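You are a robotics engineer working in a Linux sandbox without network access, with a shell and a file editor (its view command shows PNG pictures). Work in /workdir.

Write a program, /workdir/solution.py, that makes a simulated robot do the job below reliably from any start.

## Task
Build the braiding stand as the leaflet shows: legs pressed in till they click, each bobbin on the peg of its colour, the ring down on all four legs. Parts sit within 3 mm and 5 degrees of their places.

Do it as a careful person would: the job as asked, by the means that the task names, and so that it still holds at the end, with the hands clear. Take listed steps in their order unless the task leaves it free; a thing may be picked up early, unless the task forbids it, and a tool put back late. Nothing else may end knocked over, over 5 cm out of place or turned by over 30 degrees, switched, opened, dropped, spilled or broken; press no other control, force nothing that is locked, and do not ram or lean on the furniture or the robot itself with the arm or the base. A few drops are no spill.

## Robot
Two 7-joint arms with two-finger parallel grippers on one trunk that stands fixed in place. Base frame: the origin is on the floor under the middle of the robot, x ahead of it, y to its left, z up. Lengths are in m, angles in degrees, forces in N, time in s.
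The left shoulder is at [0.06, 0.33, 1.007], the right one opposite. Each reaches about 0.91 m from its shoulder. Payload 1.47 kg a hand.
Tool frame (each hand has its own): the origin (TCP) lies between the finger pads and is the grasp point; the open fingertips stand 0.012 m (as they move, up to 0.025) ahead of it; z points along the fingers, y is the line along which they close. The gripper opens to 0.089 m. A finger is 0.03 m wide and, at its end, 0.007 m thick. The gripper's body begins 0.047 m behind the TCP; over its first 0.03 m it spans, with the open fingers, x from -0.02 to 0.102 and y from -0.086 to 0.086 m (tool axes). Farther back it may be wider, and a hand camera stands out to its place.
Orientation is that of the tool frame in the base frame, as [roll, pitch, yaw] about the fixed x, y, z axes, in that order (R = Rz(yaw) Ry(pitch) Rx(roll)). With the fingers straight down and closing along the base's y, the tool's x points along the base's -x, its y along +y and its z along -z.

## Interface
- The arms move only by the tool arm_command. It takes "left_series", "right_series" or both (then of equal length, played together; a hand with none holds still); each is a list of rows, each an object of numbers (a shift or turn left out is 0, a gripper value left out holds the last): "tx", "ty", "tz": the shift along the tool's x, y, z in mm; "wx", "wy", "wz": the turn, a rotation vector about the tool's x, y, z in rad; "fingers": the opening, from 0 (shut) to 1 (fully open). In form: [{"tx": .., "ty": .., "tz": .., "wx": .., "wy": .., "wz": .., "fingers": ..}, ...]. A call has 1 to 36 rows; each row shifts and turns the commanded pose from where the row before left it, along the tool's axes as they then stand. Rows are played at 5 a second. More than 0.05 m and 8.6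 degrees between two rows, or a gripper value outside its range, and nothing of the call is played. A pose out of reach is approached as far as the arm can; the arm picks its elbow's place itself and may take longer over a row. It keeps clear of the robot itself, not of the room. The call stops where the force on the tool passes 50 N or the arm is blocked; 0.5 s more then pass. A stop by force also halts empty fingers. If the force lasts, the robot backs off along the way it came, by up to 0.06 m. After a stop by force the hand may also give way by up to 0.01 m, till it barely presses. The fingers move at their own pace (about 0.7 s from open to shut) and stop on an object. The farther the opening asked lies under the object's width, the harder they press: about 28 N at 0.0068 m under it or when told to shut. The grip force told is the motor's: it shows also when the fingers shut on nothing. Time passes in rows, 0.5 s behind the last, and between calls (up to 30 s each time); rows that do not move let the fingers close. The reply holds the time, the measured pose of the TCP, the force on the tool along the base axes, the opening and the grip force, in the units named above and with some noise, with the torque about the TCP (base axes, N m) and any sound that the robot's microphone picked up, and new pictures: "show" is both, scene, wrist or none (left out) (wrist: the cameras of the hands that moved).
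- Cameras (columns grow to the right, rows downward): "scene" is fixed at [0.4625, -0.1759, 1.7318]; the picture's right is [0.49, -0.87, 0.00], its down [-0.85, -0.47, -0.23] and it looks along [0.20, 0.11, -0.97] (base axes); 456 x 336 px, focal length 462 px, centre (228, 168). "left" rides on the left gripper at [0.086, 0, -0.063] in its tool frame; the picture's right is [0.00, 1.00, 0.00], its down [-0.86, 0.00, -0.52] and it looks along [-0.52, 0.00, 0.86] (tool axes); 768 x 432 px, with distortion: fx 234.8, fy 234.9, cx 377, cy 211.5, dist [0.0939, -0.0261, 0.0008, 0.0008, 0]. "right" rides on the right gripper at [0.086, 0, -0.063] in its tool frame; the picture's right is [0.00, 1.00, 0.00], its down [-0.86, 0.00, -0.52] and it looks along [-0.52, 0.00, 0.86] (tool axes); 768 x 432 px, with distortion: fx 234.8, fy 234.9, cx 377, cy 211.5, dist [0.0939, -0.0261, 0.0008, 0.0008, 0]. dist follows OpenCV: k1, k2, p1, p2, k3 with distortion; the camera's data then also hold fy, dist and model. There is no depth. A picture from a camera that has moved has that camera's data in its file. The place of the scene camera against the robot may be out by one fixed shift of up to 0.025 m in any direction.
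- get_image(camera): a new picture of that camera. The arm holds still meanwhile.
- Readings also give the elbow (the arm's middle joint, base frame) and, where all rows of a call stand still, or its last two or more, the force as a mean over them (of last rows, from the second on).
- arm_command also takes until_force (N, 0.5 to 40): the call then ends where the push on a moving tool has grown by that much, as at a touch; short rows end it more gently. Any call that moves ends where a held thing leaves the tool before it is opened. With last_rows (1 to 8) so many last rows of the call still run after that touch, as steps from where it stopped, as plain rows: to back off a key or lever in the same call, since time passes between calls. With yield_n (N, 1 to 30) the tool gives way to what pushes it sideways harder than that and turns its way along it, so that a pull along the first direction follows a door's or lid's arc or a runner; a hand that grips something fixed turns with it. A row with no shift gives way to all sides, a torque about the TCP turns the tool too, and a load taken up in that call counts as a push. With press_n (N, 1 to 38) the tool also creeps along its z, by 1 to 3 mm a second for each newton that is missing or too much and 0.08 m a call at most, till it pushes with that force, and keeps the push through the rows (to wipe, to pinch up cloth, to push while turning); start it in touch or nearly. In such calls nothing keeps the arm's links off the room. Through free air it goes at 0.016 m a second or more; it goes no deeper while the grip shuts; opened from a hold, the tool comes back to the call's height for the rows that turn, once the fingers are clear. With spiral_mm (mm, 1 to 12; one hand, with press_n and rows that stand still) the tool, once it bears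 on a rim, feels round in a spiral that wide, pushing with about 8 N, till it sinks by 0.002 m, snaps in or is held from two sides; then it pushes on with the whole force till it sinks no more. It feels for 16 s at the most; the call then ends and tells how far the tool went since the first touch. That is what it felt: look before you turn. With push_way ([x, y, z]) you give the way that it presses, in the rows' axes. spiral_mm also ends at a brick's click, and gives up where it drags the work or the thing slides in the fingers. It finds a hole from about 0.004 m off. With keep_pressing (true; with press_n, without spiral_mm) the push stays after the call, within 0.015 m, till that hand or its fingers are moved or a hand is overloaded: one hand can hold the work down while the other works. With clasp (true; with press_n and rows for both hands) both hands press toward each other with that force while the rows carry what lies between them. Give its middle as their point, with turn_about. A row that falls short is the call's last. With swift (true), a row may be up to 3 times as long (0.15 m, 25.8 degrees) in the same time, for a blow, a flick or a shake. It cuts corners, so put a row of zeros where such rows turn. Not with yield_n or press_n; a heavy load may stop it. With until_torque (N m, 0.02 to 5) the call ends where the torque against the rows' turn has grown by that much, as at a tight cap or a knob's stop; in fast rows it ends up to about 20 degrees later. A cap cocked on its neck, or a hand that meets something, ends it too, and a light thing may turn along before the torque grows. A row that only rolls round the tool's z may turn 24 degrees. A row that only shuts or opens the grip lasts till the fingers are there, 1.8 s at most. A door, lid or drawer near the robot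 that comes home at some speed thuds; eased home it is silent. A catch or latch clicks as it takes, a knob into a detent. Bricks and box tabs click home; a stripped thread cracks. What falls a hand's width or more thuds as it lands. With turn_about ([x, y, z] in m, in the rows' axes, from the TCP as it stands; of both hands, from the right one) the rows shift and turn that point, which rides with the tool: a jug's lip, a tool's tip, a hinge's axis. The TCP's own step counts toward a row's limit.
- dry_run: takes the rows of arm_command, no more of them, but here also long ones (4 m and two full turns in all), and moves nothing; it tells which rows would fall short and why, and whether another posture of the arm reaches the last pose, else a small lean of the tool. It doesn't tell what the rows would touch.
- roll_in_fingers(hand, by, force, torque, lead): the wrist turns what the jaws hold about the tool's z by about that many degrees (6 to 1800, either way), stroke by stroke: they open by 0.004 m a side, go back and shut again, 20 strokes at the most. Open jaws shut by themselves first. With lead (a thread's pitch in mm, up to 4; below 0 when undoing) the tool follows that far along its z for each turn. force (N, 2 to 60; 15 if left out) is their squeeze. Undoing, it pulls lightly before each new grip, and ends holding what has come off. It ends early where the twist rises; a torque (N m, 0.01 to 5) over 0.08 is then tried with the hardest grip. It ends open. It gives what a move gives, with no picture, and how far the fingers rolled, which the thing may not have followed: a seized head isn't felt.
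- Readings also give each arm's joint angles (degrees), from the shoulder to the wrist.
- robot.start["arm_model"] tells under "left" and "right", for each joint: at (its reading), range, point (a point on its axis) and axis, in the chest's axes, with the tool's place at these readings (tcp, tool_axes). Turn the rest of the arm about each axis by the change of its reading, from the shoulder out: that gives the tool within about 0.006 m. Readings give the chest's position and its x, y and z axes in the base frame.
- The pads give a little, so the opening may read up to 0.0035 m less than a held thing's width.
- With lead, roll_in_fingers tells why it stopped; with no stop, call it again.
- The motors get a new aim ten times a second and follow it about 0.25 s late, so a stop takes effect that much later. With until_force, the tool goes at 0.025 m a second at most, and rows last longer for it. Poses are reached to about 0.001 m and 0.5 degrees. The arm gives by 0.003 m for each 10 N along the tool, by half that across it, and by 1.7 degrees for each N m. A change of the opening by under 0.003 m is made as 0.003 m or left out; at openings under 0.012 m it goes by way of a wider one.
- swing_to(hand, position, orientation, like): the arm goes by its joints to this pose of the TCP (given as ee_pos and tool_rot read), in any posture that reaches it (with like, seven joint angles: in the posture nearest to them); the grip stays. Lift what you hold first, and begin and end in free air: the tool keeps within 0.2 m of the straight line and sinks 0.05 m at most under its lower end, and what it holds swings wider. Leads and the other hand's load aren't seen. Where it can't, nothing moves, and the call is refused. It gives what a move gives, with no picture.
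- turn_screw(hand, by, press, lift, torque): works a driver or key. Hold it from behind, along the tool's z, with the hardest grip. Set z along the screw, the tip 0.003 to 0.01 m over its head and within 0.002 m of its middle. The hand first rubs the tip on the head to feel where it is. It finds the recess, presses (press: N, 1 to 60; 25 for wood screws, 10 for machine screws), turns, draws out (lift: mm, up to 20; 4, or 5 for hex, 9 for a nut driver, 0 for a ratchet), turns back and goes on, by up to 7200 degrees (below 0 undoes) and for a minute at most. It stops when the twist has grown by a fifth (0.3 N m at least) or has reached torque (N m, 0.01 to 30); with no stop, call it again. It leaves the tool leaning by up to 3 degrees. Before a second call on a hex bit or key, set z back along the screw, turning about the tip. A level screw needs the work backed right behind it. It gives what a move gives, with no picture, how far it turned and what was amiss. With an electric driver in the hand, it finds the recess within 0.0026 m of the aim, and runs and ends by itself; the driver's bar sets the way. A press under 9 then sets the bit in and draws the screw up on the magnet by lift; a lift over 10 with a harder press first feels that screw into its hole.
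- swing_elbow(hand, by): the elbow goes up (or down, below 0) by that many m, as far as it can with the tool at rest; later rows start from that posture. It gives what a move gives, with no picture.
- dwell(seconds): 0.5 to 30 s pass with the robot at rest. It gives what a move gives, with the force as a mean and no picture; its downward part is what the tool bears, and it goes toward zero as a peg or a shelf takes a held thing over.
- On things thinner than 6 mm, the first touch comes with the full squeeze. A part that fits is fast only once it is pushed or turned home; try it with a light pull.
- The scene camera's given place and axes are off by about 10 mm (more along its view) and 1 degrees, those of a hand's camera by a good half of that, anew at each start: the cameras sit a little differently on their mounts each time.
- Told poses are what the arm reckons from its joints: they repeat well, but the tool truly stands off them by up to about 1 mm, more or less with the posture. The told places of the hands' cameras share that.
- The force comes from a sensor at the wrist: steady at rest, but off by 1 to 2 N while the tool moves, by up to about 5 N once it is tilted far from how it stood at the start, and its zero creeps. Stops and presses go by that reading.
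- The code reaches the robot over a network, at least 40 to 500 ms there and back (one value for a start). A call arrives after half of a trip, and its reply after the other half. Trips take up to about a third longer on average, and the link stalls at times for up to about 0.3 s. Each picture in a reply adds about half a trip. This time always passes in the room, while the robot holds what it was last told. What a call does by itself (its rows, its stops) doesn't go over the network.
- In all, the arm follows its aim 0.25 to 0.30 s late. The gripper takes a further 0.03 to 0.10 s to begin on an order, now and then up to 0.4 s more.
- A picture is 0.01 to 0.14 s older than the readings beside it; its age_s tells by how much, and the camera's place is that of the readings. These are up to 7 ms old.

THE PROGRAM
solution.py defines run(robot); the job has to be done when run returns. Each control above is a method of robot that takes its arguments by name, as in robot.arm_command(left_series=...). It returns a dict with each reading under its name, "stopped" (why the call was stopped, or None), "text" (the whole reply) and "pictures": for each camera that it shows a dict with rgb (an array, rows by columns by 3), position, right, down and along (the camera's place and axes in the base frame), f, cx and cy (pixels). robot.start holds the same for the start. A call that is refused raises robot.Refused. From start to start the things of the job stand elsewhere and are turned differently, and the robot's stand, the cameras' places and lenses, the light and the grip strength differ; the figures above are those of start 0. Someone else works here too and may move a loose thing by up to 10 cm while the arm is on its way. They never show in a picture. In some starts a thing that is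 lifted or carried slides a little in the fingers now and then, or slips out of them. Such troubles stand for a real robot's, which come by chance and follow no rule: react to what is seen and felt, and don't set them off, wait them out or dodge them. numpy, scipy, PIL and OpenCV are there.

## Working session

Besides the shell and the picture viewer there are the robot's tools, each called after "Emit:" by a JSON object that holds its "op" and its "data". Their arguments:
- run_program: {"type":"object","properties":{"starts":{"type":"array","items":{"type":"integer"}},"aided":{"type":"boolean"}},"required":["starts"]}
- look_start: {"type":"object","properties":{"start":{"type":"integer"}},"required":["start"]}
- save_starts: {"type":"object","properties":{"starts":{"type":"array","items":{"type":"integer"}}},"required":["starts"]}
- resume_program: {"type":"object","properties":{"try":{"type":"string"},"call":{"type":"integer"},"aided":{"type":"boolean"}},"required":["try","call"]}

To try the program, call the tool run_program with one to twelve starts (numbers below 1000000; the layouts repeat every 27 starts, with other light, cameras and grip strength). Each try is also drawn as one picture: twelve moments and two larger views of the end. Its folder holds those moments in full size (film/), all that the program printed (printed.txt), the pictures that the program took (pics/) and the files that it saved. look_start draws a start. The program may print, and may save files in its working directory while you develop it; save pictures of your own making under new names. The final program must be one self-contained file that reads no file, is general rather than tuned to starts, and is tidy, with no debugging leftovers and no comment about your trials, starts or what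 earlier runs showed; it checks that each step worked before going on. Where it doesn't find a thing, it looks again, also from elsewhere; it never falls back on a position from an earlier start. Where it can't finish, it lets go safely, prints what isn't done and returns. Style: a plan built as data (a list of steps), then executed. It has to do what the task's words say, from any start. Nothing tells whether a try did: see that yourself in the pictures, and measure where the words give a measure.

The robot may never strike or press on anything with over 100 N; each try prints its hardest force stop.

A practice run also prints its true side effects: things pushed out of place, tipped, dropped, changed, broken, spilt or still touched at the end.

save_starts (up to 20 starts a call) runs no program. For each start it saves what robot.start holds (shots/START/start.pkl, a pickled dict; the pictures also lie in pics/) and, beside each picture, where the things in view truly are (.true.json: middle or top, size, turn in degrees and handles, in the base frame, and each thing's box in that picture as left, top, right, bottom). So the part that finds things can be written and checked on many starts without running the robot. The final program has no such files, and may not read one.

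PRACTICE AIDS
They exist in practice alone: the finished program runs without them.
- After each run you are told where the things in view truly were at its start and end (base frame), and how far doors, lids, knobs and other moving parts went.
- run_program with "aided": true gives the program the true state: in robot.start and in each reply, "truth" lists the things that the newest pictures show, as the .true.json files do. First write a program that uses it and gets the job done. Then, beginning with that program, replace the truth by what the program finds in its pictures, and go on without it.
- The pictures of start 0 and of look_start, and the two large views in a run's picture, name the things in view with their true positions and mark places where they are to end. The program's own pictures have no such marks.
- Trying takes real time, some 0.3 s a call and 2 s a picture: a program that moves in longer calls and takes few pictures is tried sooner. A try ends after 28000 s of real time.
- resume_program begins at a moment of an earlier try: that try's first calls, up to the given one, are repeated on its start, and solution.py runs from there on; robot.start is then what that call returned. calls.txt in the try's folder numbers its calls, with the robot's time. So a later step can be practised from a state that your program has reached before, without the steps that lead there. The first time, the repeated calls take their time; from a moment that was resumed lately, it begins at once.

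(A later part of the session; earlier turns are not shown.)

```bash
cd /workdir; cat src/c_room.py src/d_plan.py
```

```text
# ---------------------------------------------------------------------------------- the room

def share(support):
    """The share of the visible outline that lies on edges; little where hardly any is visible."""
    on_edge, visible = np.sum(support, 0)
    return on_edge / (visible + 5)


class Room:
    """Where the things on the table are, kept up to date from the pictures."""

    NEEDED_SHARE = {'base': 0.6, 'board': 0.3, 'ring': 0.6, 'leg': 0.6, 'bobbin': 0.5}

    def __init__(self):
        self.table = TABLE_HEIGHT
        self.front = WORK_AREA[0, 0]  # what is carried nearer to the robot than this could fall off the table
        self.base, self.board = Thing('base', 'base', base_shape()), Thing('leg board', 'board', board_shape())
        self.ring, self.rest = Thing('ring', 'ring', ring_shape()), Thing('ring rest', 'rest', rest_shape())
        self.leaflet = Thing('leaflet', 'leaflet', leaflet_shape())
        self.legs = [Thing('leg', 'leg', leg_shape()) for _ in SLOTS]
        self.bobbins = {name: Thing(f'{name} bobbin', 'bobbin', bobbin_shape(paint)) for name, paint in COLOURS.items()}
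        self.board.riders = {leg: pose_of((x, RAIL_OFFSET, LEG_STORED)) for leg, x in zip(self.legs, SLOTS)}
        self.loose = [self.base, self.ring, self.board, *self.legs, *self.bobbins.values()]
        self.held = None
        self.slid, self.shaken = 0.0, False  # how far the held thing has slid, and whether it may well have turned
        self.examined = False  # whether it has been measured from aside
        self.views = []

    def known(self, *without):
        """The things whose places are known, other than the one in the hand."""
        return [thing for thing in [*self.loose, self.rest, self.leaflet]
                if thing.pose is not None and thing is not self.held and thing not in without]

    def views_of(self, thing, most=8):
        return [view for view in self.views if view.number >= thing.since][-most:]

    def floor_under(self, point):
        """The height of the flat thing, or else the table, that lies under a point."""
        flats = [thing for thing in (self.base, self.board, self.rest) if thing.pose is not None]
        return max([self.table] + [point[2] - thing.entry(point, -UP[None])[0][0] for thing in flats])

    def prior(self, thing, pose, shift, degrees):
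        """What a pose is drawn toward in a fit, and how far it may differ: things tend to rest level."""
        spread = np.repeat([shift, np.radians(degrees)], 3)
        if thing.shape.flat:
            pose, spread[2:5] = on_level(pose, self.table), (0.001, 0.004, 0.004)
        elif slant_of(pose) < (10 if thing.kind == 'bobbin' else 4):
            pose, spread[3:5] = levelled(pose), 0.02 if thing.kind == 'ring' else 0.004
            height = pose[2, 3] - lowest_point(thing.shape, pose) - self.floor_under(pose[:3, 3])
            if thing in self.board.riders:
                height = pose[2, 3] - self.table - LEG_STORED
            if thing is self.ring:
                height = pose[2, 3] - self.table - REST_TOP - RING_FACE
            if thing in self.base.riders:
                spread[:2] = 0.0005
            elif abs(height) < 0.007:
                pose, spread[2] = shifted(pose, -height * UP), 0.0003
        return pose, spread

    def put(self, thing, pose):
        """Sets a thing's pose; what stands on it goes along."""
        thing.pose = pose
        for rider, local in thing.riders.items():
            rider.pose = None if pose is None else pose @ local

    def unload(self, thing):
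        for carrier in (self.base, self.board):
            carrier.riders.pop(thing, None)

    def hold(self, thing):
        self.unload(thing)
        self.held, self.slid, self.shaken, self.examined = thing, 0.0, slant_of(thing.pose) > 2, False

    def lose(self, thing, since):
        self.unload(thing)
        thing.last_pose = thing.pose
        self.put(thing, None)
        for lost in (thing, *thing.riders):
            lost.since = since

    def calibrate(self, views):
        """Fits the cameras' mounts and the base together; True if every view bears the fit out."""
        cameras = list({id(view.camera): view.camera for view in views}.values())
        support = refine(self.base, views, [], (14, 10, 6, 4, 3, 2, 2), self.base.pose,
                         [0.03, 0.03, 0.01, 0.002, 0.002, 0.1], cameras=cameras)
        self.table, self.front = self.base.pose[2, 3], self.base.pose[0, 3] - 0.1
        return all(share([entry]) > 0.6 for entry in support)

    def settle(self, thing, pose, views):
        """Fits a thing to the views, starting at and about a pose; True if the pictures bear it out."""
        if thing is self.base:
            self.put(thing, pose)  # its riders hide some of it
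        others, fits = self.known(thing), []
        loose = self.prior(thing, pose, 0.01, 15)[1] if thing.shape.flat else np.repeat([0.01, 0.26], 3)
        starts = [pose] + [levelled(pose)] * bool(2 < slant_of(pose) < 25)
        if thing.kind == 'leg':
            starts += [shifted(pose, slide * pose[:3, 2]) for slide in (-0.007, 0.007)]
        for start in starts:
            trial = thing.at(start)
            refine(trial, views, others, (8, 5, 3), start, loose)
            expected, spread = self.prior(thing, trial.pose, 0.004, 5)
            support = refine(trial, views, others, (3, 2), expected, spread)
            fits.append((share(support) + 0.02 * (slant_of(expected) < 0.1), trial.pose))
        quality, pose = max(fits, key=lambda fit: fit[0])
        gain, _ = agreement(thing.shape, [Evidence(view, others) for view in views], pose)
        found = quality >= self.NEEDED_SHARE[thing.kind] and gain >= 0.1
        self.put(thing, pose if found else None)
        return found

    def find(self, thing):
        """Searches the pictures for a thing whose place is not known."""
        views = self.views_of(thing)
        if len(views) < (1 if thing.shape.flat else 2):
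            return False
        if thing.last_pose is not None and self.settle(thing, thing.last_pose, views):
            self.confirm(thing, views)
            return True
        shape, rejected = thing.laden_shape(), []
        evidence = [Evidence(view, self.known(thing)) for view in views]
        for _ in range(5):
            pose = search(shape, evidence, self.table, rejected)
            if pose is None:
                break
            if self.settle(thing, pose, views):
                self.confirm(thing, views)
                return True
            rejected.append(pose)
        return False

    def confirm(self, thing, views):
        """Draws the consequences of a find for what stands on the thing or lies under it."""
        if thing is self.board:
            for leg in list(thing.riders):
                if not self.settle(leg, leg.pose, views):
                    self.lose(leg, thing.since)
            if len(thing.riders) > 1:
                slots = np.array([local[:3, 3] for local in thing.riders.values()])
                legs = np.array([leg.pose[:3, 3] for leg in thing.riders])
                row = (slots[:, 0] - slots[:, 0].mean()) @ legs
                rotation = yawed(np.degrees(np.arctan2(row[1], row[0])))
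                thing.pose = on_level(pose_of(legs.mean(0) - rotation @ slots.mean(0), rotation), self.table)
        if thing is self.ring and self.rest.pose is None:
            if abs(thing.pose[2, 3] - RING_FACE - REST_TOP - self.table) < 0.005:
                self.rest.pose = on_level(thing.pose, self.table)

    def missing(self):
        return [thing for thing in self.loose if thing.pose is None and thing is not self.held]

    def find_missing(self):
        for thing in self.loose:
            if thing in self.missing():
                self.find(thing)

    def check(self, thing, view, update):
        """Whether a view shows a thing where it was; None if it shows too little of it.

        With `update`, the thing's pose is also fitted anew. A base that has slid is always followed.
        """
        others = self.known(thing)
        gain, visible = agreement(thing.shape, [Evidence(view, others)], thing.pose)
        if visible < 0.05:
            return None
        trial = copy(thing)
        support = refine(trial, [view], others, (6, 4, 3, 2), *self.prior(thing, thing.pose, 0.002, 2))
        quality, needed = share(support), self.NEEDED_SHARE[thing.kind]
        if support[0, 1] < 30:
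            return False if gain < -0.4 else None
        if quality < needed:
            gone = quality < (needed if gain < -0.25 else 0.6 * needed if gain < 0.15 else 0.3 * needed)
            return False if gone or (thing is self.base and support[0, 1] > 60 and quality < 0.5) else None
        moved = length(trial.pose[:2, 3] - thing.pose[:2, 3]) > 0.003
        if not update and not (moved and thing is self.base):
            return True
        if moved:
            for passenger in (thing, *thing.riders):
                passenger.since = view.number
            self.unload(thing)
        if thing in self.base.riders:
            self.ride(thing, trial.pose, self.base.riders[thing])
            return True
        views = self.views_of(thing, 5)
        if len(views) > 2 and slant_of(trial.pose) > 2 and self.settle(thing, trial.pose, views):
            return True
        if not thing.shape.flat:
            refine(trial, views, others, (3, 2), *self.prior(thing, trial.pose, 0.002, 2))
        self.put(thing, trial.pose)
        return True

    def ride(self, thing, pose, seat):
        """Notes that a thing is in a seat of the base, with the height and tilt of a pose."""
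        local = inverse(self.base.pose) @ pose
        local[:2, 3] = seat[:2, 3]
        self.base.riders[thing] = local
        thing.pose = self.base.pose @ local

    def take_in(self, view, focus):
        """Checks every thing against a new view. Returns those of `focus` that it has confirmed."""
        self.views = self.views[-11:] + [view]
        confirmed = []
        for thing in self.loose:
            if thing in self.known() and (thing not in self.base.riders or (thing in focus and self.base in confirmed)):
                there = self.check(thing, view, thing in focus)
                if there is False:
                    self.lose(thing, view.number)
                elif there and thing in focus:
                    confirmed.append(thing)
        return confirmed

    def fit_held(self, view, tool):
        """Fits the held thing. It can slide down and turn along the pads, and mostly does neither."""
        thing, soft, up = self.held, view.softened(), way_in(tool)
        axes = np.column_stack([np.cross(tool[:3, 1], up), tool[:3, 1], up])
        grid = 0.0008 * np.array(list(itertools.product(range(-3, 4), range(-3, 4), [0]))) @ axes.T
        end_on = abs(unit(thing.pose[:3, 3] - view.eye) @ thing.pose[:3, 2]) > 0.9
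        swivel_doubt = 0.03 if self.shaken else 0.2 if thing.kind == 'bobbin' and end_on else 0.08

        def rated(pose, swivel, shifts=grid):
            merits = crispness(thing.at(pose), view, soft, shifts) - (length(shifts) / 0.015) ** 2
            doubt = min(0.045, 8 * abs((pose - thing.pose)[:3, 3] @ up)) + swivel_doubt * bool(swivel)
            return merits.max() - doubt, shifted(pose, shifts[merits.argmax()]), swivel

        def polished(pose, swivel):
            trial, sag = thing.at(pose), 0.1 if thing.kind == 'ring' else 0.003
            spread = [0.002, 0.001, 0.002, sag, 0.03 if swivel or thing.kind == 'ring' else 0.002, sag]
            refine(trial, [view], [], (9, 5, 3) if thing.kind == 'ring' else (3, 2), pose, spread, axes)
            return rated(trial.pose, swivel, np.zeros((1, 3)))[0] + 0.01, trial.pose, swivel

        drops = np.arange(-self.slid - 0.004, 0.065 if thing.kind == 'leg' else 0.025, 0.002)
        changes = [(0, 0)] + [(drop, 0) for drop in drops]
        changes += itertools.product((-0.003, 0, 0.003, 0.008), (-0.5, -0.4, -0.3, -0.2, -0.1, 0.1, 0.2, 0.3, 0.4, 0.5))
        fits = [rated(nudged(tool, np.r_[-drop * up, swivel * tool[:3, 1]]) @ inverse(tool) @ thing.pose, swivel)
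                for drop, swivel in changes]
        fits += [polished(pose, swivel) for _, pose, swivel in fits[:1] + sorted(fits, key=lambda fit: fit[0])[-3:]]
        quality, pose, swivel = max(fits, key=lambda fit: fit[0])
        if quality > 0.4:
            self.slid += (thing.pose - pose)[:3, 3] @ up
            thing.pose = shifted(pose, min(self.slid, 0) * up)
            self.slid, self.shaken = max(self.slid, 0), self.shaken and thing.kind == 'leg'
        if thing.kind == 'leg' and not self.examined:  # seen from its end, a leg that has shifted far is hard to judge
            self.shaken |= bool(quality < 0.5 or swivel or self.slid > 0.02)
        view.carried = [copy(thing)]
        return quality

    def fit_held_from_aside(self, views, tool, opening):
        """Fits the held thing to views of the other hand, wherever it is between the pads."""
        thing, balls = self.held, hand_balls(opening)
        for view in views:
            view.balls, view.carried = np.vstack([view.balls, np.c_[placed(tool, balls[:, :3]), balls[:, 3]]]), []
        evidence = [Evidence(view, self.known()) for view in views]

        def merits(trials):
            from_pads = thing.shape.hull[0].distance(placed(inverse(trials), 0.005 * UP[None]))[:, 0]
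            return sum(source.weigh(thing.shape, tool @ trials)[0] for source in evidence) - 10 * np.maximum(from_pads - 0.008, 0)

        spread = np.array([0.025, 0.0005, 0.025, 0.005, 0.4, 0.005])
        pose = tool @ climb(merits, nudged(inverse(tool) @ thing.pose, RANDOM.normal(size=(3000, 6)) * spread), 0.2 * spread)
        trials = [thing.at(shifted(pose, slide * pose[:3, 2])) for slide in np.linspace(-0.018, 0.018, 7)]
        shares = [share(refine(trial, views, self.known(), (5, 3, 2), trial.pose, spread * [0.2, 1, 0.2, 1, 0.2, 1], tool[:3, :3]))
                  for trial in trials]
        quality, trial = max(shares), trials[np.argmax(shares)]
        if quality > 0.5:
            self.slid = max(self.slid + (thing.pose - trial.pose)[2, 3], 0)
            thing.pose = trial.pose
        self.shaken, self.examined = False, True
        return quality

    def clearance(self, centres, radii, without=()):
        """The least room between any of some balls and the table or a known thing."""
        room = centres[..., 2] - self.table
        for thing in self.known(*without):
            near = length(centres - thing.pose[:3, 3]) - radii < thing.shape.radius + 0.03
            if near.any():
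                room[near] = np.minimum(room[near], thing.distance(centres[near]))
        return (room - radii).min(-1)


# --------------------------------------------------------------------------- grips and paths

HANDS = ('left', 'right')
DOWN = np.diag([1.0, -1.0, -1.0])
HOVER, CARRY_STEP = 0.05, 0.012
SLACK = {'leg': 0.008, 'bobbin': 0.007, 'ring': 0.022}
< truncated lines 285-301 >
...:
    """The most upward direction along which the open fingers can come and go."""
    across = tools[..., :3, 1]
    return unit(UP - across * across[..., 2:])


@dataclass
class Grips:
    """Ways to hold a part: the tool's pose in the part's frame, the width held, and a cost."""
    poses: np.ndarray
    widths: np.ndarray
    costs: np.ndarray

    @classmethod
    def of(cls, rows):
        return cls(*(np.array(column) for column in zip(*rows)))


def side_grips(radius, reach, offsets, depths):
    """Grips across a cylinder whose wall runs `reach` either way from its middle."""
    along = np.linspace(-reach, reach, 41)
    for tilt, offset, depth in itertools.product(range(-90, 90, 10), offsets, depths):
        rotation = aimed(0, tilt)
        tool = pose_of(offset * UP - depth * rotation[:, 2], rotation)
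        x, _, z = placed(inverse(tool), np.outer(along, UP)).T
        touched = along[(np.abs(x) < 0.0151) & (z > -0.0135) & (z < 0.0246)]
        if len(touched) and np.ptp(touched) > 0.016:
            yield tool, 2 * radius, touched.min(), touched.max(), depth


def leg_grips():
    grips = side_grips(LEG_RADIUS, LEG_SHOULDER, np.arange(-3, 4) * 0.01, (0.005, 0.014, 0.021, 0.0245))
    return Grips.of((tool, width, 100 * max(0.035 - high + low, 0) + 60 * (depth - 0.005) + 10 * abs(low + high))
                    for tool, width, low, high, depth in grips)


def bobbin_grips():
    grips = side_grips(BOBBIN_RADIUS, 0.0185, np.arange(-3, 4) * 0.004, (0.005, 0.012, 0.019))
    rows = [(tool, width, 500 * max(0.0145 - min(-low, high), 0) + 60 * (depth - 0.005))
            for tool, width, low, high, depth in grips if min(-low, high) > 0.004]
    by_the_ends = turned([np.pi / 2, 0, 0]) @ DOWN
    rows += [(pose_of(-depth * by_the_ends[:, 2], by_the_ends), 2 * BOBBIN_END, 1 + 100 * depth)
             for depth in (0.012, 0.018, 0.024, 0.03)]
    return Grips.of(rows)


def ring_grips():
    """Grips on the ring's wall, with one finger in the middle hole."""
    rows = []
    for heading, tilt, side, depth in itertools.product(range(-30, 60, 15), (10, 20, 30), (-1, 1), (0.008, 0.014, 0.021)):
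        rotation = aimed(heading, tilt)
        tool = pose_of(side * 0.053 * rotation[:, 1] - depth * rotation[:, 2], rotation)
        rows.append((tool, 0.054, 300 * (depth - 0.008) + abs(heading) / 45 + tilt / 30))
    return Grips.of(rows)


def squared(pose):
    """The same round part, with its axis pointing upward and its y level."""
    axis = pose[:3, 2] * np.sign(pose[2, 2] or 1)
    across = unit(np.cross(UP, axis)) if tilt_of(pose) > 3 else unit(np.cross(axis, [1, 0, 0]))
    return pose_of(pose[:3, 3], np.column_stack([np.cross(across, axis), across, axis]))


def alike(thing, pose):
    """Poses in which a part would look the same as in the given one."""
    if thing.kind == 'ring':
        return pose @ pose_of(rotation=(DOWN if pose[2, 2] < 0 else np.eye(3)) @ yawed(np.arange(0, 360, 90)))
    spins = yawed(np.arange(0, 360, 15))
    return squared(pose) @ pose_of(rotation=np.concatenate([spins, spins @ DOWN]))


@dataclass
class Stop:
    """A pose of a part, with the best tool pose and its cost for each hand and grip."""
    pose: np.ndarray
    tools: np.ndarray
    costs: np.ndarray
    onward: float = 0.0  # the cost of getting the part from here to its goal


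@dataclass
class Move:
    """One carry: which hand takes the part how, and where it puts it down."""
    cost: float
    hand: str
    width: float
    take: np.ndarray
    put: np.ndarray
    pose: np.ndarray
    final: bool


class Planner:
    """Chooses hands, grips, resting places and paths that are in reach and clear of things."""

    FULL_STRETCH = 0.638
    REGRIP_COST = 7

    def __init__(self, room, shoulders):
        self.room, self.shoulders = room, shoulders
        self.grips = {'leg': leg_grips(), 'bobbin': bobbin_grips(), 'ring': ring_grips()}
        self.banned = []

    def stretch(self, hand, tools):
        """The distance that upper arm and forearm have to span."""
        wrist = tools[..., :3, 3] - 0.2467 * tools[..., :3, 2] - self.shoulders[hand]
        along = (wrist * tools[..., :3, 2]).sum(-1)
        return np.hypot(along, np.sqrt(np.maximum(length(wrist) ** 2 - along ** 2, 0)) - 0.076)

    def within_reach(self, hand, tool):
        while self.stretch(hand, tool) > self.FULL_STRETCH:
            tool = shifted(tool, 0.002 * unit((self.shoulders[hand] - tool[:3, 3]) * [1, 1, 0.2]))
        return tool

    def strain(self, hand, tools):
        """How awkward tool poses are for an arm; inf where it cannot work in them."""
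        heading, tilt, roll = angles_of(tools)
        x, y = np.moveaxis(tools[..., :2, 3] - self.shoulders[hand][:2], -1, 0)
        swing = (heading - np.degrees(np.arctan2(y, x)) + 180) % 360 - 180
        stretch = np.maximum(self.stretch(hand, tools), self.stretch(hand, shifted(tools, HOVER * UP)))
        cost = ((tilt - 32) / 35) ** 2 + (roll / 20) ** 2 + (swing / 70) ** 2 + 2 * np.maximum((stretch - 0.6) / 0.04, 0) ** 2
        possible = (stretch < self.FULL_STRETCH) & (np.abs(swing) < 125) & (np.abs(heading) < 150)
        possible &= (np.abs(roll) < 46) & (tilt > -45) & (tools[..., 2, 2] < -0.45)
        for other, tool in self.banned:
            if other == hand:
                possible &= np.abs(tools - tool).max((-1, -2)) > 0.2
        return np.where(possible, cost, np.inf)

    def room_for(self, tools, widths, slack, part, without):
        """The clearance of a hand that comes down open around a part and shuts on it."""
        sizes, index = np.unique(widths, return_inverse=True)
        opened, shut = (np.array([hand_balls(width + extra) for width in sizes]) for extra in (slack, 0))
        room = self.room.clearance(placed(tools, shut[index, :, :3]), shut[index, :, 3], without)
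        for height in (0, 0.012, 0.03, 0.05, 0.075):
            left = np.nonzero(room > 0.001)[0]
            centres = placed(shifted(tools[left], height * way_in(tools[left])), opened[index[left], :, :3])
            radii = opened[index[left], :, 3]
            room[left] = np.minimum(room[left], self.room.clearance(centres, radii, without))
            if part is not None:
                room[left] = np.minimum(room[left], 4 * (part.distance(centres) - radii).min(-1))
        return room

    def costs_of(self, tools, widths, slack, part, without):
        """The cost of tool poses for each hand."""
        costs = np.array([self.strain(hand, tools) for hand in HANDS])
        usable = np.isfinite(costs).any(0)
        if usable.any():
            room = self.room_for(tools[usable], np.broadcast_to(widths, usable.shape)[usable], slack, part, without)
            costs[:, usable] += np.where(room > 0.001, 5 * np.maximum(1 - room / 0.011, 0) ** 2, np.inf)
        return costs

    def stop(self, thing, pose, grips):
        tools = alike(thing, pose) @ grips.poses[:, None]
        costs = self.costs_of(tools, grips.widths[:, None], SLACK[thing.kind], thing.at(pose), [thing])
        return Stop(pose, tools[np.arange(len(tools)), costs.argmin(-1)], costs.min(-1) + grips.costs / 2)

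    def resting_places(self, thing):
        """Free poses for a part on and beside the leg board: first standing ones, then lying ones."""
        room = self.room
        if thing.kind == 'ring':
            return [[shifted(room.rest.pose, (REST_TOP + RING_FACE) * UP)] if room.rest.pose is not None else []]
        if room.board.pose is None:
            return []
        radius, _, half = thing.shape.hull[0].half
        spots = [(x, y, z) for x in (-0.058, 0, 0.058) for y, z in ((-0.04, BOARD_TOP), (RAIL_OFFSET, RAIL_TOP), (0.125, 0))]
        spots += [(-0.1, -0.006, BOARD_TOP), (0.1, -0.006, BOARD_TOP)]
        if thing.kind == 'leg':
            standing = [pose_of((x, RAIL_OFFSET, LEG_STORED)) for x in SLOTS]
        else:
            standing = [pose_of((x, y, z + half)) for x, y, z in spots]
        lying = [pose_of((x, y, z + radius), yawed(yaw) @ turned([0, np.pi / 2, 0]))
                 for x, y, z in [(-0.07, 0.135, 0), (0, 0.135, 0), (-0.058, -0.02, BOARD_TOP), (0, -0.008, BOARD_TOP)]
                 for yaw in range(0, 180, 30)]

        def free(pose):
            points = placed(pose, thing.shape.points)
            points = points[points[:, 2] > pose[2, 3] - 0.4 * lowest_point(thing.shape, pose)]
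            return room.clearance(points, 0, [thing]) > 0.005 and (
                thing is room.held or length(pose[:3, 3] - thing.pose[:3, 3]) > 0.01)

        return [[pose for pose in room.board.pose @ np.array(layer) if free(pose)] for layer in (standing, lying)]

    def next_move(self, thing, goal, holder=None, grip=None):
        """The first carry on the cheapest way to a goal, or None. A held part keeps its grip."""
        grips = self.grips[thing.kind]
        if grip is None:
            start = self.stop(thing, thing.pose, grips)
        else:
            start = Stop(thing.pose, np.array([[thing.pose @ grip.poses[0]]] * 2),
                         np.where([[hand == holder] for hand in HANDS], 0, np.inf))

        def move_to(stop):
            end = stop if grip is None else self.stop(thing, stop.pose, grip)
            costs = start.costs + end.costs
            best = np.unravel_index(costs.argmin(), costs.shape)
            return Move(costs[best] + stop.onward, HANDS[best[0]], (grip or grips).widths[best[1]],
                        start.tools[best], end.tools[best], stop.pose, stop.pose is goal)

        if not np.isfinite(start.costs).any():
            return None
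        stops = [self.stop(thing, goal, grips)] if goal is not None else []
        moves = [move_to(stop) for stop in stops]
        for rank, layer in enumerate(self.resting_places(thing)):
            if any(move.cost < (rank + 1.5) * self.REGRIP_COST for move in moves):
                break
            added = [replace(self.stop(thing, pose, grips), onward=np.inf if stops else 0) for pose in layer]
            for stop in added * 2 * (goal is not None):
                stop.onward = self.REGRIP_COST + min((stop.costs + other.costs).min() + other.onward
                                                     for other in stops + added if other is not stop)
            stops += added * (goal is not None)
            moves += [move_to(stop) for stop in added]
        return min((move for move in moves if np.isfinite(move.cost)), key=lambda move: move.cost, default=None)

    def opening_for(self, thing, tool, width):
        """The widest useful opening that costs no clearance."""
        least = SLACK[thing.kind]
        slacks = [least + extra for extra in (0.01, 0.006, 0.003, 0)]
        rooms = [self.room_for(tool[None], [width], slack, None, [thing])[0] for slack in slacks]
        return width + next(slack for slack, room in zip(slacks, rooms) if room >= min(rooms[-1] - 0.0005, 0.007))

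    def press(self, thing, point, parked):
        """The hand and the tool pose that put the shut fingers' edge on a point, or None."""
        rotations = aimed(*np.reshape(np.meshgrid(np.arange(-120, 121, 15), np.arange(10, 56, 5)), (2, -1)))
        tools = pose_of(point - rotations @ TIP - 0.0015 * unit(rotations[:, :, 2] * [1, 1, 0]), rotations)
        costs = self.costs_of(tools, 0.0, 0, None, [thing]) + angles_of(tools)[1] / 12
        costs += [[hand in parked] for hand in HANDS]
        hand, best = np.unravel_index(costs.argmin(), costs.shape)
        return (HANDS[hand], tools[best]) if np.isfinite(costs[hand, best]) else None

    def line(self, hand, start, end, step=0.03):
        """Poses from one to another, close enough together to be the rows of a move."""
        first, last = np.array(angles_of(start)), np.array(angles_of(end))
        count = int(max(length(end[:3, 3] - start[:3, 3]) / step, np.abs(last - first).sum() / 7.5)) + 1
        fractions = np.arange(1, count + 1)[:, None] / count
        poses = pose_of(start[:3, 3] + fractions * (end - start)[:3, 3], aimed(*(first + fractions * (last - first)).T))
        return [self.within_reach(hand, pose) for pose in poses]

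    def low_path(self, hand, start, end, opening, grip):
        """Poses that carry the held part slowly and low, over or around things, to the end or above it."""
        points = placed(inverse(grip), self.room.held.shape.points)
        part = np.c_[points, np.full(len(points), 0.003)]
        balls = np.vstack([hand_balls(opening), part, part - np.r_[0.02 * start[2, :3], 0]])
        direct = np.array([start, *self.line(hand, start, end, CARRY_STEP)])
        direct[:, 2, 3] = min(start[2, 3], end[2, 3])
        aside = np.cross(UP, (end - start)[:3, 3])
        fractions, lifts = np.linspace(0, 1, len(direct)), np.arange(0, 0.2, 0.01)
        needed = np.minimum(0.008 + 0.2 * length(aside) * np.minimum(fractions, 1 - fractions), 0.014)
        apart = length(aside) * np.abs(fractions[:, None] - fractions)
        options = []
        for bow in (0, -0.15, 0.15, -0.3, 0.3):
            poses = shifted(direct, bow * np.outer(np.sin(np.pi * fractions), aside))
            room = np.array([self.room.clearance(placed(poses, balls[:, :3]) + lift * UP, balls[:, 3]) for lift in lifts])
            rises = ((room < needed) * (lifts[:, None] + 0.01)).max(0)
            rises[-1] = max(rises[-1], end[2, 3] - direct[0, 2, 3])
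            rises = (rises - 2 * np.maximum(apart - 0.015, 0)).max(1)
            poses = shifted(poses, np.outer(rises, UP))
            near_edge = np.maximum(self.room.front - poses[:, 0, 3], 0)
            awkward = np.minimum(self.strain(hand, poses), 100)
            options.append(((rises + near_edge + 0.002 * awkward).mean() + 0.1 * abs(bow) * length(aside), poses))
        poses = min(options, key=lambda option: option[0])[1]
        return [pose for pair in zip([start, *poses], poses) for pose in self.line(hand, *pair, 1.5 * CARRY_STEP)]

    def path(self, hand, start, end, opening):
        """Poses that let an empty hand rise, cross over everything, and stop at or above the end."""
        balls = hand_balls(opening)
        lowest, options = max(start[2, 3], end[2, 3]), []
        near = length(end[:3, 3] - start[:3, 3]) < 0.03
        for height in [0] * int(near) + list(lowest + np.arange(0, 0.2, 0.015)):
            corners = [shifted(pose, max(height - pose[2, 3], 0) * UP) for pose in (start, end)]
            fine = np.array([self.within_reach(hand, corners[0]), *self.line(hand, *corners, step=0.012)])
            room = self.room.clearance(placed(fine, balls[:, :3]), balls[:, 3]).min()
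            options.append((room, corners))
            if room > (0.016 if height else 0.004):
                break
        _, (first, last) = max(options, key=lambda option: option[0])
        rise = self.line(hand, start, first) if first[2, 3] > start[2, 3] + 0.002 else []
        return rise + rise[-1:] + self.line(hand, rise[-1] if rise else start, last)
```

```bash
cd /workdir; cat src/e_arms.py; cat dev/trace.py dev/inject.py dev/tr.sh dev/sum.sh
```

```text
# ---------------------------------------------------------------------------------- the arms

class Mishap(Exception):
    """Something went otherwise than planned; the step can be tried again."""


class Arms:
    """The robot's controls, in terms of poses."""

    WIDEST = 0.0887
    MOST_ROWS = 36

    def __init__(self, robot):
        self.robot, self.readings = robot, robot.start
        self.clicks = 0
        self.aims = {hand: self.pose(hand) for hand in HANDS}  # the commanded poses, from which rows go on
        chest = pose_of(robot.start['chest position'], np.transpose(robot.start['chest axes']))
        self.shoulders = {hand: placed(chest, np.array(robot.start['arm_model'][hand]['point']))[0] for hand in HANDS}

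    def pose(self, hand):
        rotation = Rotation.from_euler('xyz', self.readings[hand + '_tool_rot'], degrees=True)
        return pose_of(self.readings[hand + '_ee_pos'], rotation.as_matrix())

    def opening(self, hand):
        return self.readings[hand + '_opening']

    def force(self, hand):
        return np.array(self.readings[hand + '_wrist_force'])

    def act(self, control, **arguments):
        """Calls a control that moves; returns why it was stopped, if it was."""
        try:
            self.readings = control(**arguments)
        except self.robot.Refused as refusal:
            raise Mishap(f'the robot refused: {refusal}') from None
        self.clicks += any('snap' in line or 'click' in line
                           for line in self.readings['text'].splitlines() if line.startswith('heard'))
        return self.readings['stopped']

    def note_aim(self, hand, aim):
        """Keeps track of the commanded pose, which the tool is close to unless it bears on something."""
        off = gap(aim, self.pose(hand))
        close = length(off[:3]) < 0.002 and length(off[3:]) < 0.015
        self.aims[hand] = nudged(aim, 0.35 * off) if close and not self.readings['stopped'] else self.pose(hand)

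    def rows(self, hand, poses):
        rows = []
        for before, after in zip([self.aims[hand], *poses], poses):
            step = gap(np.eye(4), inverse(before) @ after) * np.repeat([1000, 1], 3)
            rows.append(dict(zip(('tx', 'ty', 'tz', 'wx', 'wy', 'wz'), step.tolist())))
        return rows

    def follow(self, hand, poses, opening=None, **options):
        """Moves through poses and comes to rest; returns why it was stopped, if it was."""
        poses = [*poses, *poses[-1:]]
        for first in range(0, len(poses), self.MOST_ROWS):
            part = poses[first:first + self.MOST_ROWS]
            rows = self.rows(hand, part)
            if opening is not None:
                rows[0]['fingers'] = min(opening / self.WIDEST, 1.0)
            stopped = self.act(self.robot.arm_command, **{hand + '_series': rows}, **options)
            self.note_aim(hand, part[-1])
            if stopped:
                return stopped
        return None

    def can_follow(self, hand, poses):
        few = [poses[int(k)] for k in np.linspace(0, len(poses) - 1, min(len(poses), self.MOST_ROWS)).round()]
        try:
            return 'fall short' not in self.robot.dry_run(**{hand + '_series': self.rows(hand, few)})['text']
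        except self.robot.Refused:
            return False

    def fingers(self, hand, opening):
        if self.act(self.robot.arm_command, **{hand + '_series': [{'fingers': min(opening / self.WIDEST, 1.0)}]}):
            self.aims[hand] = self.pose(hand)

    def swing(self, hand, pose, like):
        orientation = Rotation.from_matrix(pose[:3, :3]).as_euler('xyz', degrees=True)
        stopped = self.act(self.robot.swing_to, hand=hand, position=pose[:3, 3].tolist(),
                           orientation=orientation.tolist(), like=list(like))
        self.note_aim(hand, pose)
        return stopped

    def push(self, hand, force, lowest):
        """Pushes straight down from a touch till there is a click, that force or the lowest height.

        The arm yields aslant under the load, so the aim leans against that to keep the tool in place.
        """
        start, rest, clicks = self.pose(hand), self.force(hand), self.clicks
        step = np.r_[0.004 * (0.2 * unit((self.shoulders[hand] - start[:3, 3]) * [1, 1, 0]) - UP), 0, 0, 0]
        for count in range(1, 12):
            if self.follow(hand, [nudged(start, count * step)]):
                return
            self.aims[hand] = nudged(start, count * step)
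            load, miss = self.force(hand) - rest, gap(self.pose(hand), start)
            if self.clicks > clicks or load[2] > force or self.pose(hand)[2, 3] < lowest:
                break
            step += (miss + np.r_[0.0004 * load, 0, 0, 0]) * [1, 1, 0, 1, 1, 1] / (count + 0.5)
        here = self.pose(hand)
        self.follow(hand, [nudged(here, gap(here, self.aims[hand]) / 2), here])

    def sink(self, hand, way, force):
        """Goes down by up to `way`, giving way to the sides, till the tool bears with a force."""
        return self.follow(hand, [shifted(self.aims[hand], -depth * UP) for depth in np.arange(0.003, way, 0.003)],
                           until_force=force, yield_n=1.5)

    def bear_down(self, hand, **options):
        """Presses steadily downward for a while; `sink` has to follow, to end the pressure."""
        self.act(self.robot.arm_command, **{hand + '_series': [{}] * 10}, press_n=9,
                 push_way=(-self.pose(hand)[2, :3]).tolist(), **options)
        self.aims[hand] = self.pose(hand)


# ===== DEV TRACE =====
import pickle as _pk, time as _tm, traceback as _tb, os as _os
np.set_printoptions(precision=1, suppress=True, linewidth=200)
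_T = {'truth': {}, 'f': None, 'b': None, 'shots': []}
_TN = dict(ring='braiding ring', leg='stand leg', board='leg board', bobbin='braiding bobbin', base='braiding stand base')
def _log(*a):
    print(*a, file=_T['f'], flush=True)
def _pd(T): return '[%.4f %.4f %.4f|%.1f %.1f %.1f]' % (*T[:3, 3], *angles_of(T))
class _Proxy:
    def __init__(s, r): s._r = r; s.start = r.start; s.Refused = r.Refused; s.n = 0
    def __getattr__(s, name):
        f = getattr(s._r, name)
        def call(**k):
            s.n += 1
            try: rep = f(**k)
            except s._r.Refused as e: _log(s.n, name, 'REFUSED', e); raise
            if name == 'get_image': _T['truth'] = rep.get('truth'); _T['pic'] = rep['pictures'][k['camera']]
            elif name == 'dry_run':
                if 'fall short' in rep['text']: _log(s.n, 'DRY', rep['text'][:260].replace('\n', ' '))
            else:
                h = k.get('hand') or ('left' if 'left_series' in k else 'right')
                T = pose_of(rep[h + '_ee_pos'], Rotation.from_euler('xyz', rep[h + '_tool_rot'], degrees=True).as_matrix())
                ex = [x for x in rep['text'].split('\n') if x.startswith(('heard', 'the ')) and 'joints allow' not in x]
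                o = {a: v for a, v in k.items() if a in ('until_force', 'press_n', 'spiral_mm')}
                _log(s.n, '%.0fs' % rep['time_s'], name[:5], h[0], len(k.get(h + '_series', [])), o or '', _pd(T), 'o%.1f' % (1000 * rep[h + '_opening']), 'F', np.array(rep[h + '_wrist_force']),
                     'J', np.array(rep[h + '_joint angles']).astype(int) if name != 'arm_command' or len(k[h + '_series']) > 9 and not o else '', (rep['stopped'] or '')[11:110], *[x[:90] for x in ex])
            return rep
        return call
def _err(t):
    c = [x for x in _T['truth'] or [] if x['name'] == _TN.get(t.kind)]
    if t.pose is None: return t.name + ' LOST'
    if not c: return '%s %s t%.0f' % (t.name, t.pose[:3, 3] * 1000, tilt_of(t.pose))
    x = min(c, key=lambda x: length(x['centre'] - t.pose[:3, 3])); d = (t.pose[:3, 3] - x['centre']) * 1000
    if t.shape.flat: d[2] = (t.pose[2, 3] - 0.74) * 1000
    return '%s err%s t%.1f/%d' % (t.name, d, tilt_of(t.pose), min(x['tilt'], 180 - x['tilt'])) + (' y%.1f' % ((yaw_of(t.pose) - x['yaw'] + 45) % 90 - 45) if t.kind in ('ring', 'base') else '')
def _wrap(cls, name, before=None, after=None):
    f = getattr(cls, name)
    def g(self, *a, **k):
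        if before: before(self, *a, **k)
        r = f(self, *a, **k)
        if after: after(self, r, *a, **k)
        return r
    setattr(cls, name, g)
def _state(room): return [(t.name, None if t.pose is None else t.pose.copy()) for t in [*room.loose, room.rest, room.leaflet]]
def _snap(b, v, hand):
    _T['shots'].append(dict(pic=_T['pic'], truth=_T['truth'], hand=hand, tool=b.arms.pose(hand), opening=b.arms.opening(hand), cam=copy(b.cameras[hand]), table=b.room.table,
                            held=b.room.loose.index(b.room.held) if b.room.held else None, state=_state(b.room), call=b.robot.n))
_wrap(Builder, 'snap', after=_snap)
_wrap(Room, 'fit_held', before=lambda r, v, t: _T.update(pre=r.held.pose.copy()), after=lambda r, ok, v, t: _log('   held', v.number, round(ok, 2), _err(r.held), 'chg', gap(_T['pre'], r.held.pose) * np.repeat([1000, 57.3], 3)))
_wrap(Room, 'take_in', before=lambda r, v, f: _T.update(miss=r.missing()), after=lambda r, c, v, f: _log('   look', v.number, '; '.join(('' if t in c else '?') + _err(t) for t in f), *['LOST ' + t.name for t in r.missing() if t not in _T['miss']]))
_wrap(Room, 'find', after=lambda r, ok, t: _log('   find', len(r.views_of(t)), _err(t)))
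_wrap(Room, 'calibrate', after=lambda r, ok, v: _log('   calib', ok, _err(r.base), r.table, [gap(np.eye(4), c.mount) * np.repeat([1000, 57.3], 3) for c in _T['b'].cameras.values()]))
_wrap(Builder, 'choose', after=lambda b, r, *a: r[0] and _log('   CHOOSE', r[1].name, r[0].hand, 'cost %.1f' % r[0].cost, 'final' if r[0].final else 'RELAY', _pd(r[0].take), _pd(r[0].put), r[0].width))
_wrap(Builder, 'slide_in', before=lambda b, t, d: _log('   slide_in', _pd(t)))
_wrap(Builder, 'press', before=lambda b, t, s: _log('   PRESS', s.name, np.array(b.misfit(t, s)) * [1000, 1000, 1], s in b.clicked))
_wrap(Builder, '__init__', after=lambda b, *a: _T.update(b=b))
_attempt, _run = attempt, run
def attempt(b, step):
    _log('==', step.title); ok = _attempt(b, step)
    if step.action.__name__ == 'inspect' and b.room.base.pose is not None:
        _log('   misfits', *[np.array(b.misfit(b.occupant(s), s)) * [1000, 1000, 1] for s in step.arguments[0] if b.occupant(s)], 'clicked', len(b.clicked))
    return ok
_init = Mishap.__init__
Mishap.__init__ = lambda s, m: (_init(s, m), _log('   MISHAP', m))[0]
def run(robot):
    _T['f'] = open('trace.txt', 'w'); t = _tm.time()
    try: _run(_Proxy(robot))
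    except Exception: _log(_tb.format_exc()); print(_tb.format_exc()[-700:])
    _log('real', _tm.time() - t, 'cpu', _tm.process_time())
    for s in _T['shots']: s['pic'] = {k: v for k, v in s['pic'].items() if k != 'rgb'}; s['cam'] = (s['cam'].mount, s['cam'].tint)
    _pk.dump(_T['shots'], open('shots.pkl', 'wb'))
_wrap(Room, 'fit_held_from_aside', after=lambda r, q, *a: _log('   ASIDE', round(q, 2), _err(r.held)))

# ===== DEV: dropped parts, to practise the recovery =====
_rows = Arms.rows
_low = Planner.low_path
def _low_path(self, *a):
    path = _low(self, *a)
    if 'rng' not in _T: _T['rng'] = np.random.default_rng(int(_T['b'].robot.start['pictures']['scene']['rgb'].sum())); _T['drops'] = 0
    kind = self.room.held.kind
    if len(path) > 10 and _T.get(kind, 0) < 1 and _T['rng'].random() < {'leg': 0.4, 'bobbin': 0.3, 'ring': 0.7}[kind]:
        _T['drop'] = path[int(_T['rng'].integers(2, min(len(path), 33)))]; _T[kind] = 1
    return path
Planner.low_path = _low_path
_follow = Arms.follow
def _dropping(self, hand, poses, opening=None, **options):
    hit = [k for k, p in enumerate(poses) if p is _T.get('drop')]
    if not hit: return _follow(self, hand, poses, opening, **options)
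    rows = self.rows(hand, poses[:hit[0] + 1]); rows[-3 if len(rows) > 2 else 0]['fingers'] = self.opening(hand) / self.WIDEST + 0.15
    _log('   INJECTED DROP', _T['b'].room.held.name, _pd(poses[hit[0]]))
    self.act(self.robot.arm_command, **{hand + '_series': rows}); self.act(self.robot.arm_command, **{hand + '_series': [{'fingers': 0}]})
    self.aims[hand] = self.pose(hand); _T['drop'] = None
    return 'dropped'
Arms.follow = _dropping
#!/bin/sh
# condensed trace: tr.sh run [from-pattern]
sed -e 's/{.until_force.: \([0-9]*\)}/u\1/' -e 's/ arm_c / /' -e 's/ row [0-9]* ([a-z]* hand): the force on the tool changed.*commanded pose now[a-z ]*/ STOP/' -e 's/ row [0-9]* ([a-z]* hand): the force on the tool changed[a-z ;]*/ STOP/' -e 's/  */ /g' -e 's/\[ /[/g' -e 's/ J $//' -e 's/0\.\([0-9][0-9][0-9][0-9]\)/.\1/g' /workdir/runs/$1/trace.txt
#!/bin/sh
# summary of traces: sum.sh 022
for r in /workdir/runs/$1_*; do echo "$(basename $r): $(grep -c 'press_n' $r/trace.txt) bear, $(grep -c 'spiral_mm' $r/trace.txt) spiral, $(grep -c PRESS $r/trace.txt) press, $(grep -c 'RELAY' $r/trace.txt) relay, $(grep -c 'LOST [a-z]' $r/trace.txt) lost, $(grep '^real' $r/trace.txt | cut -c1-9)"; grep -E "Error" $r/trace.txt; done
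```

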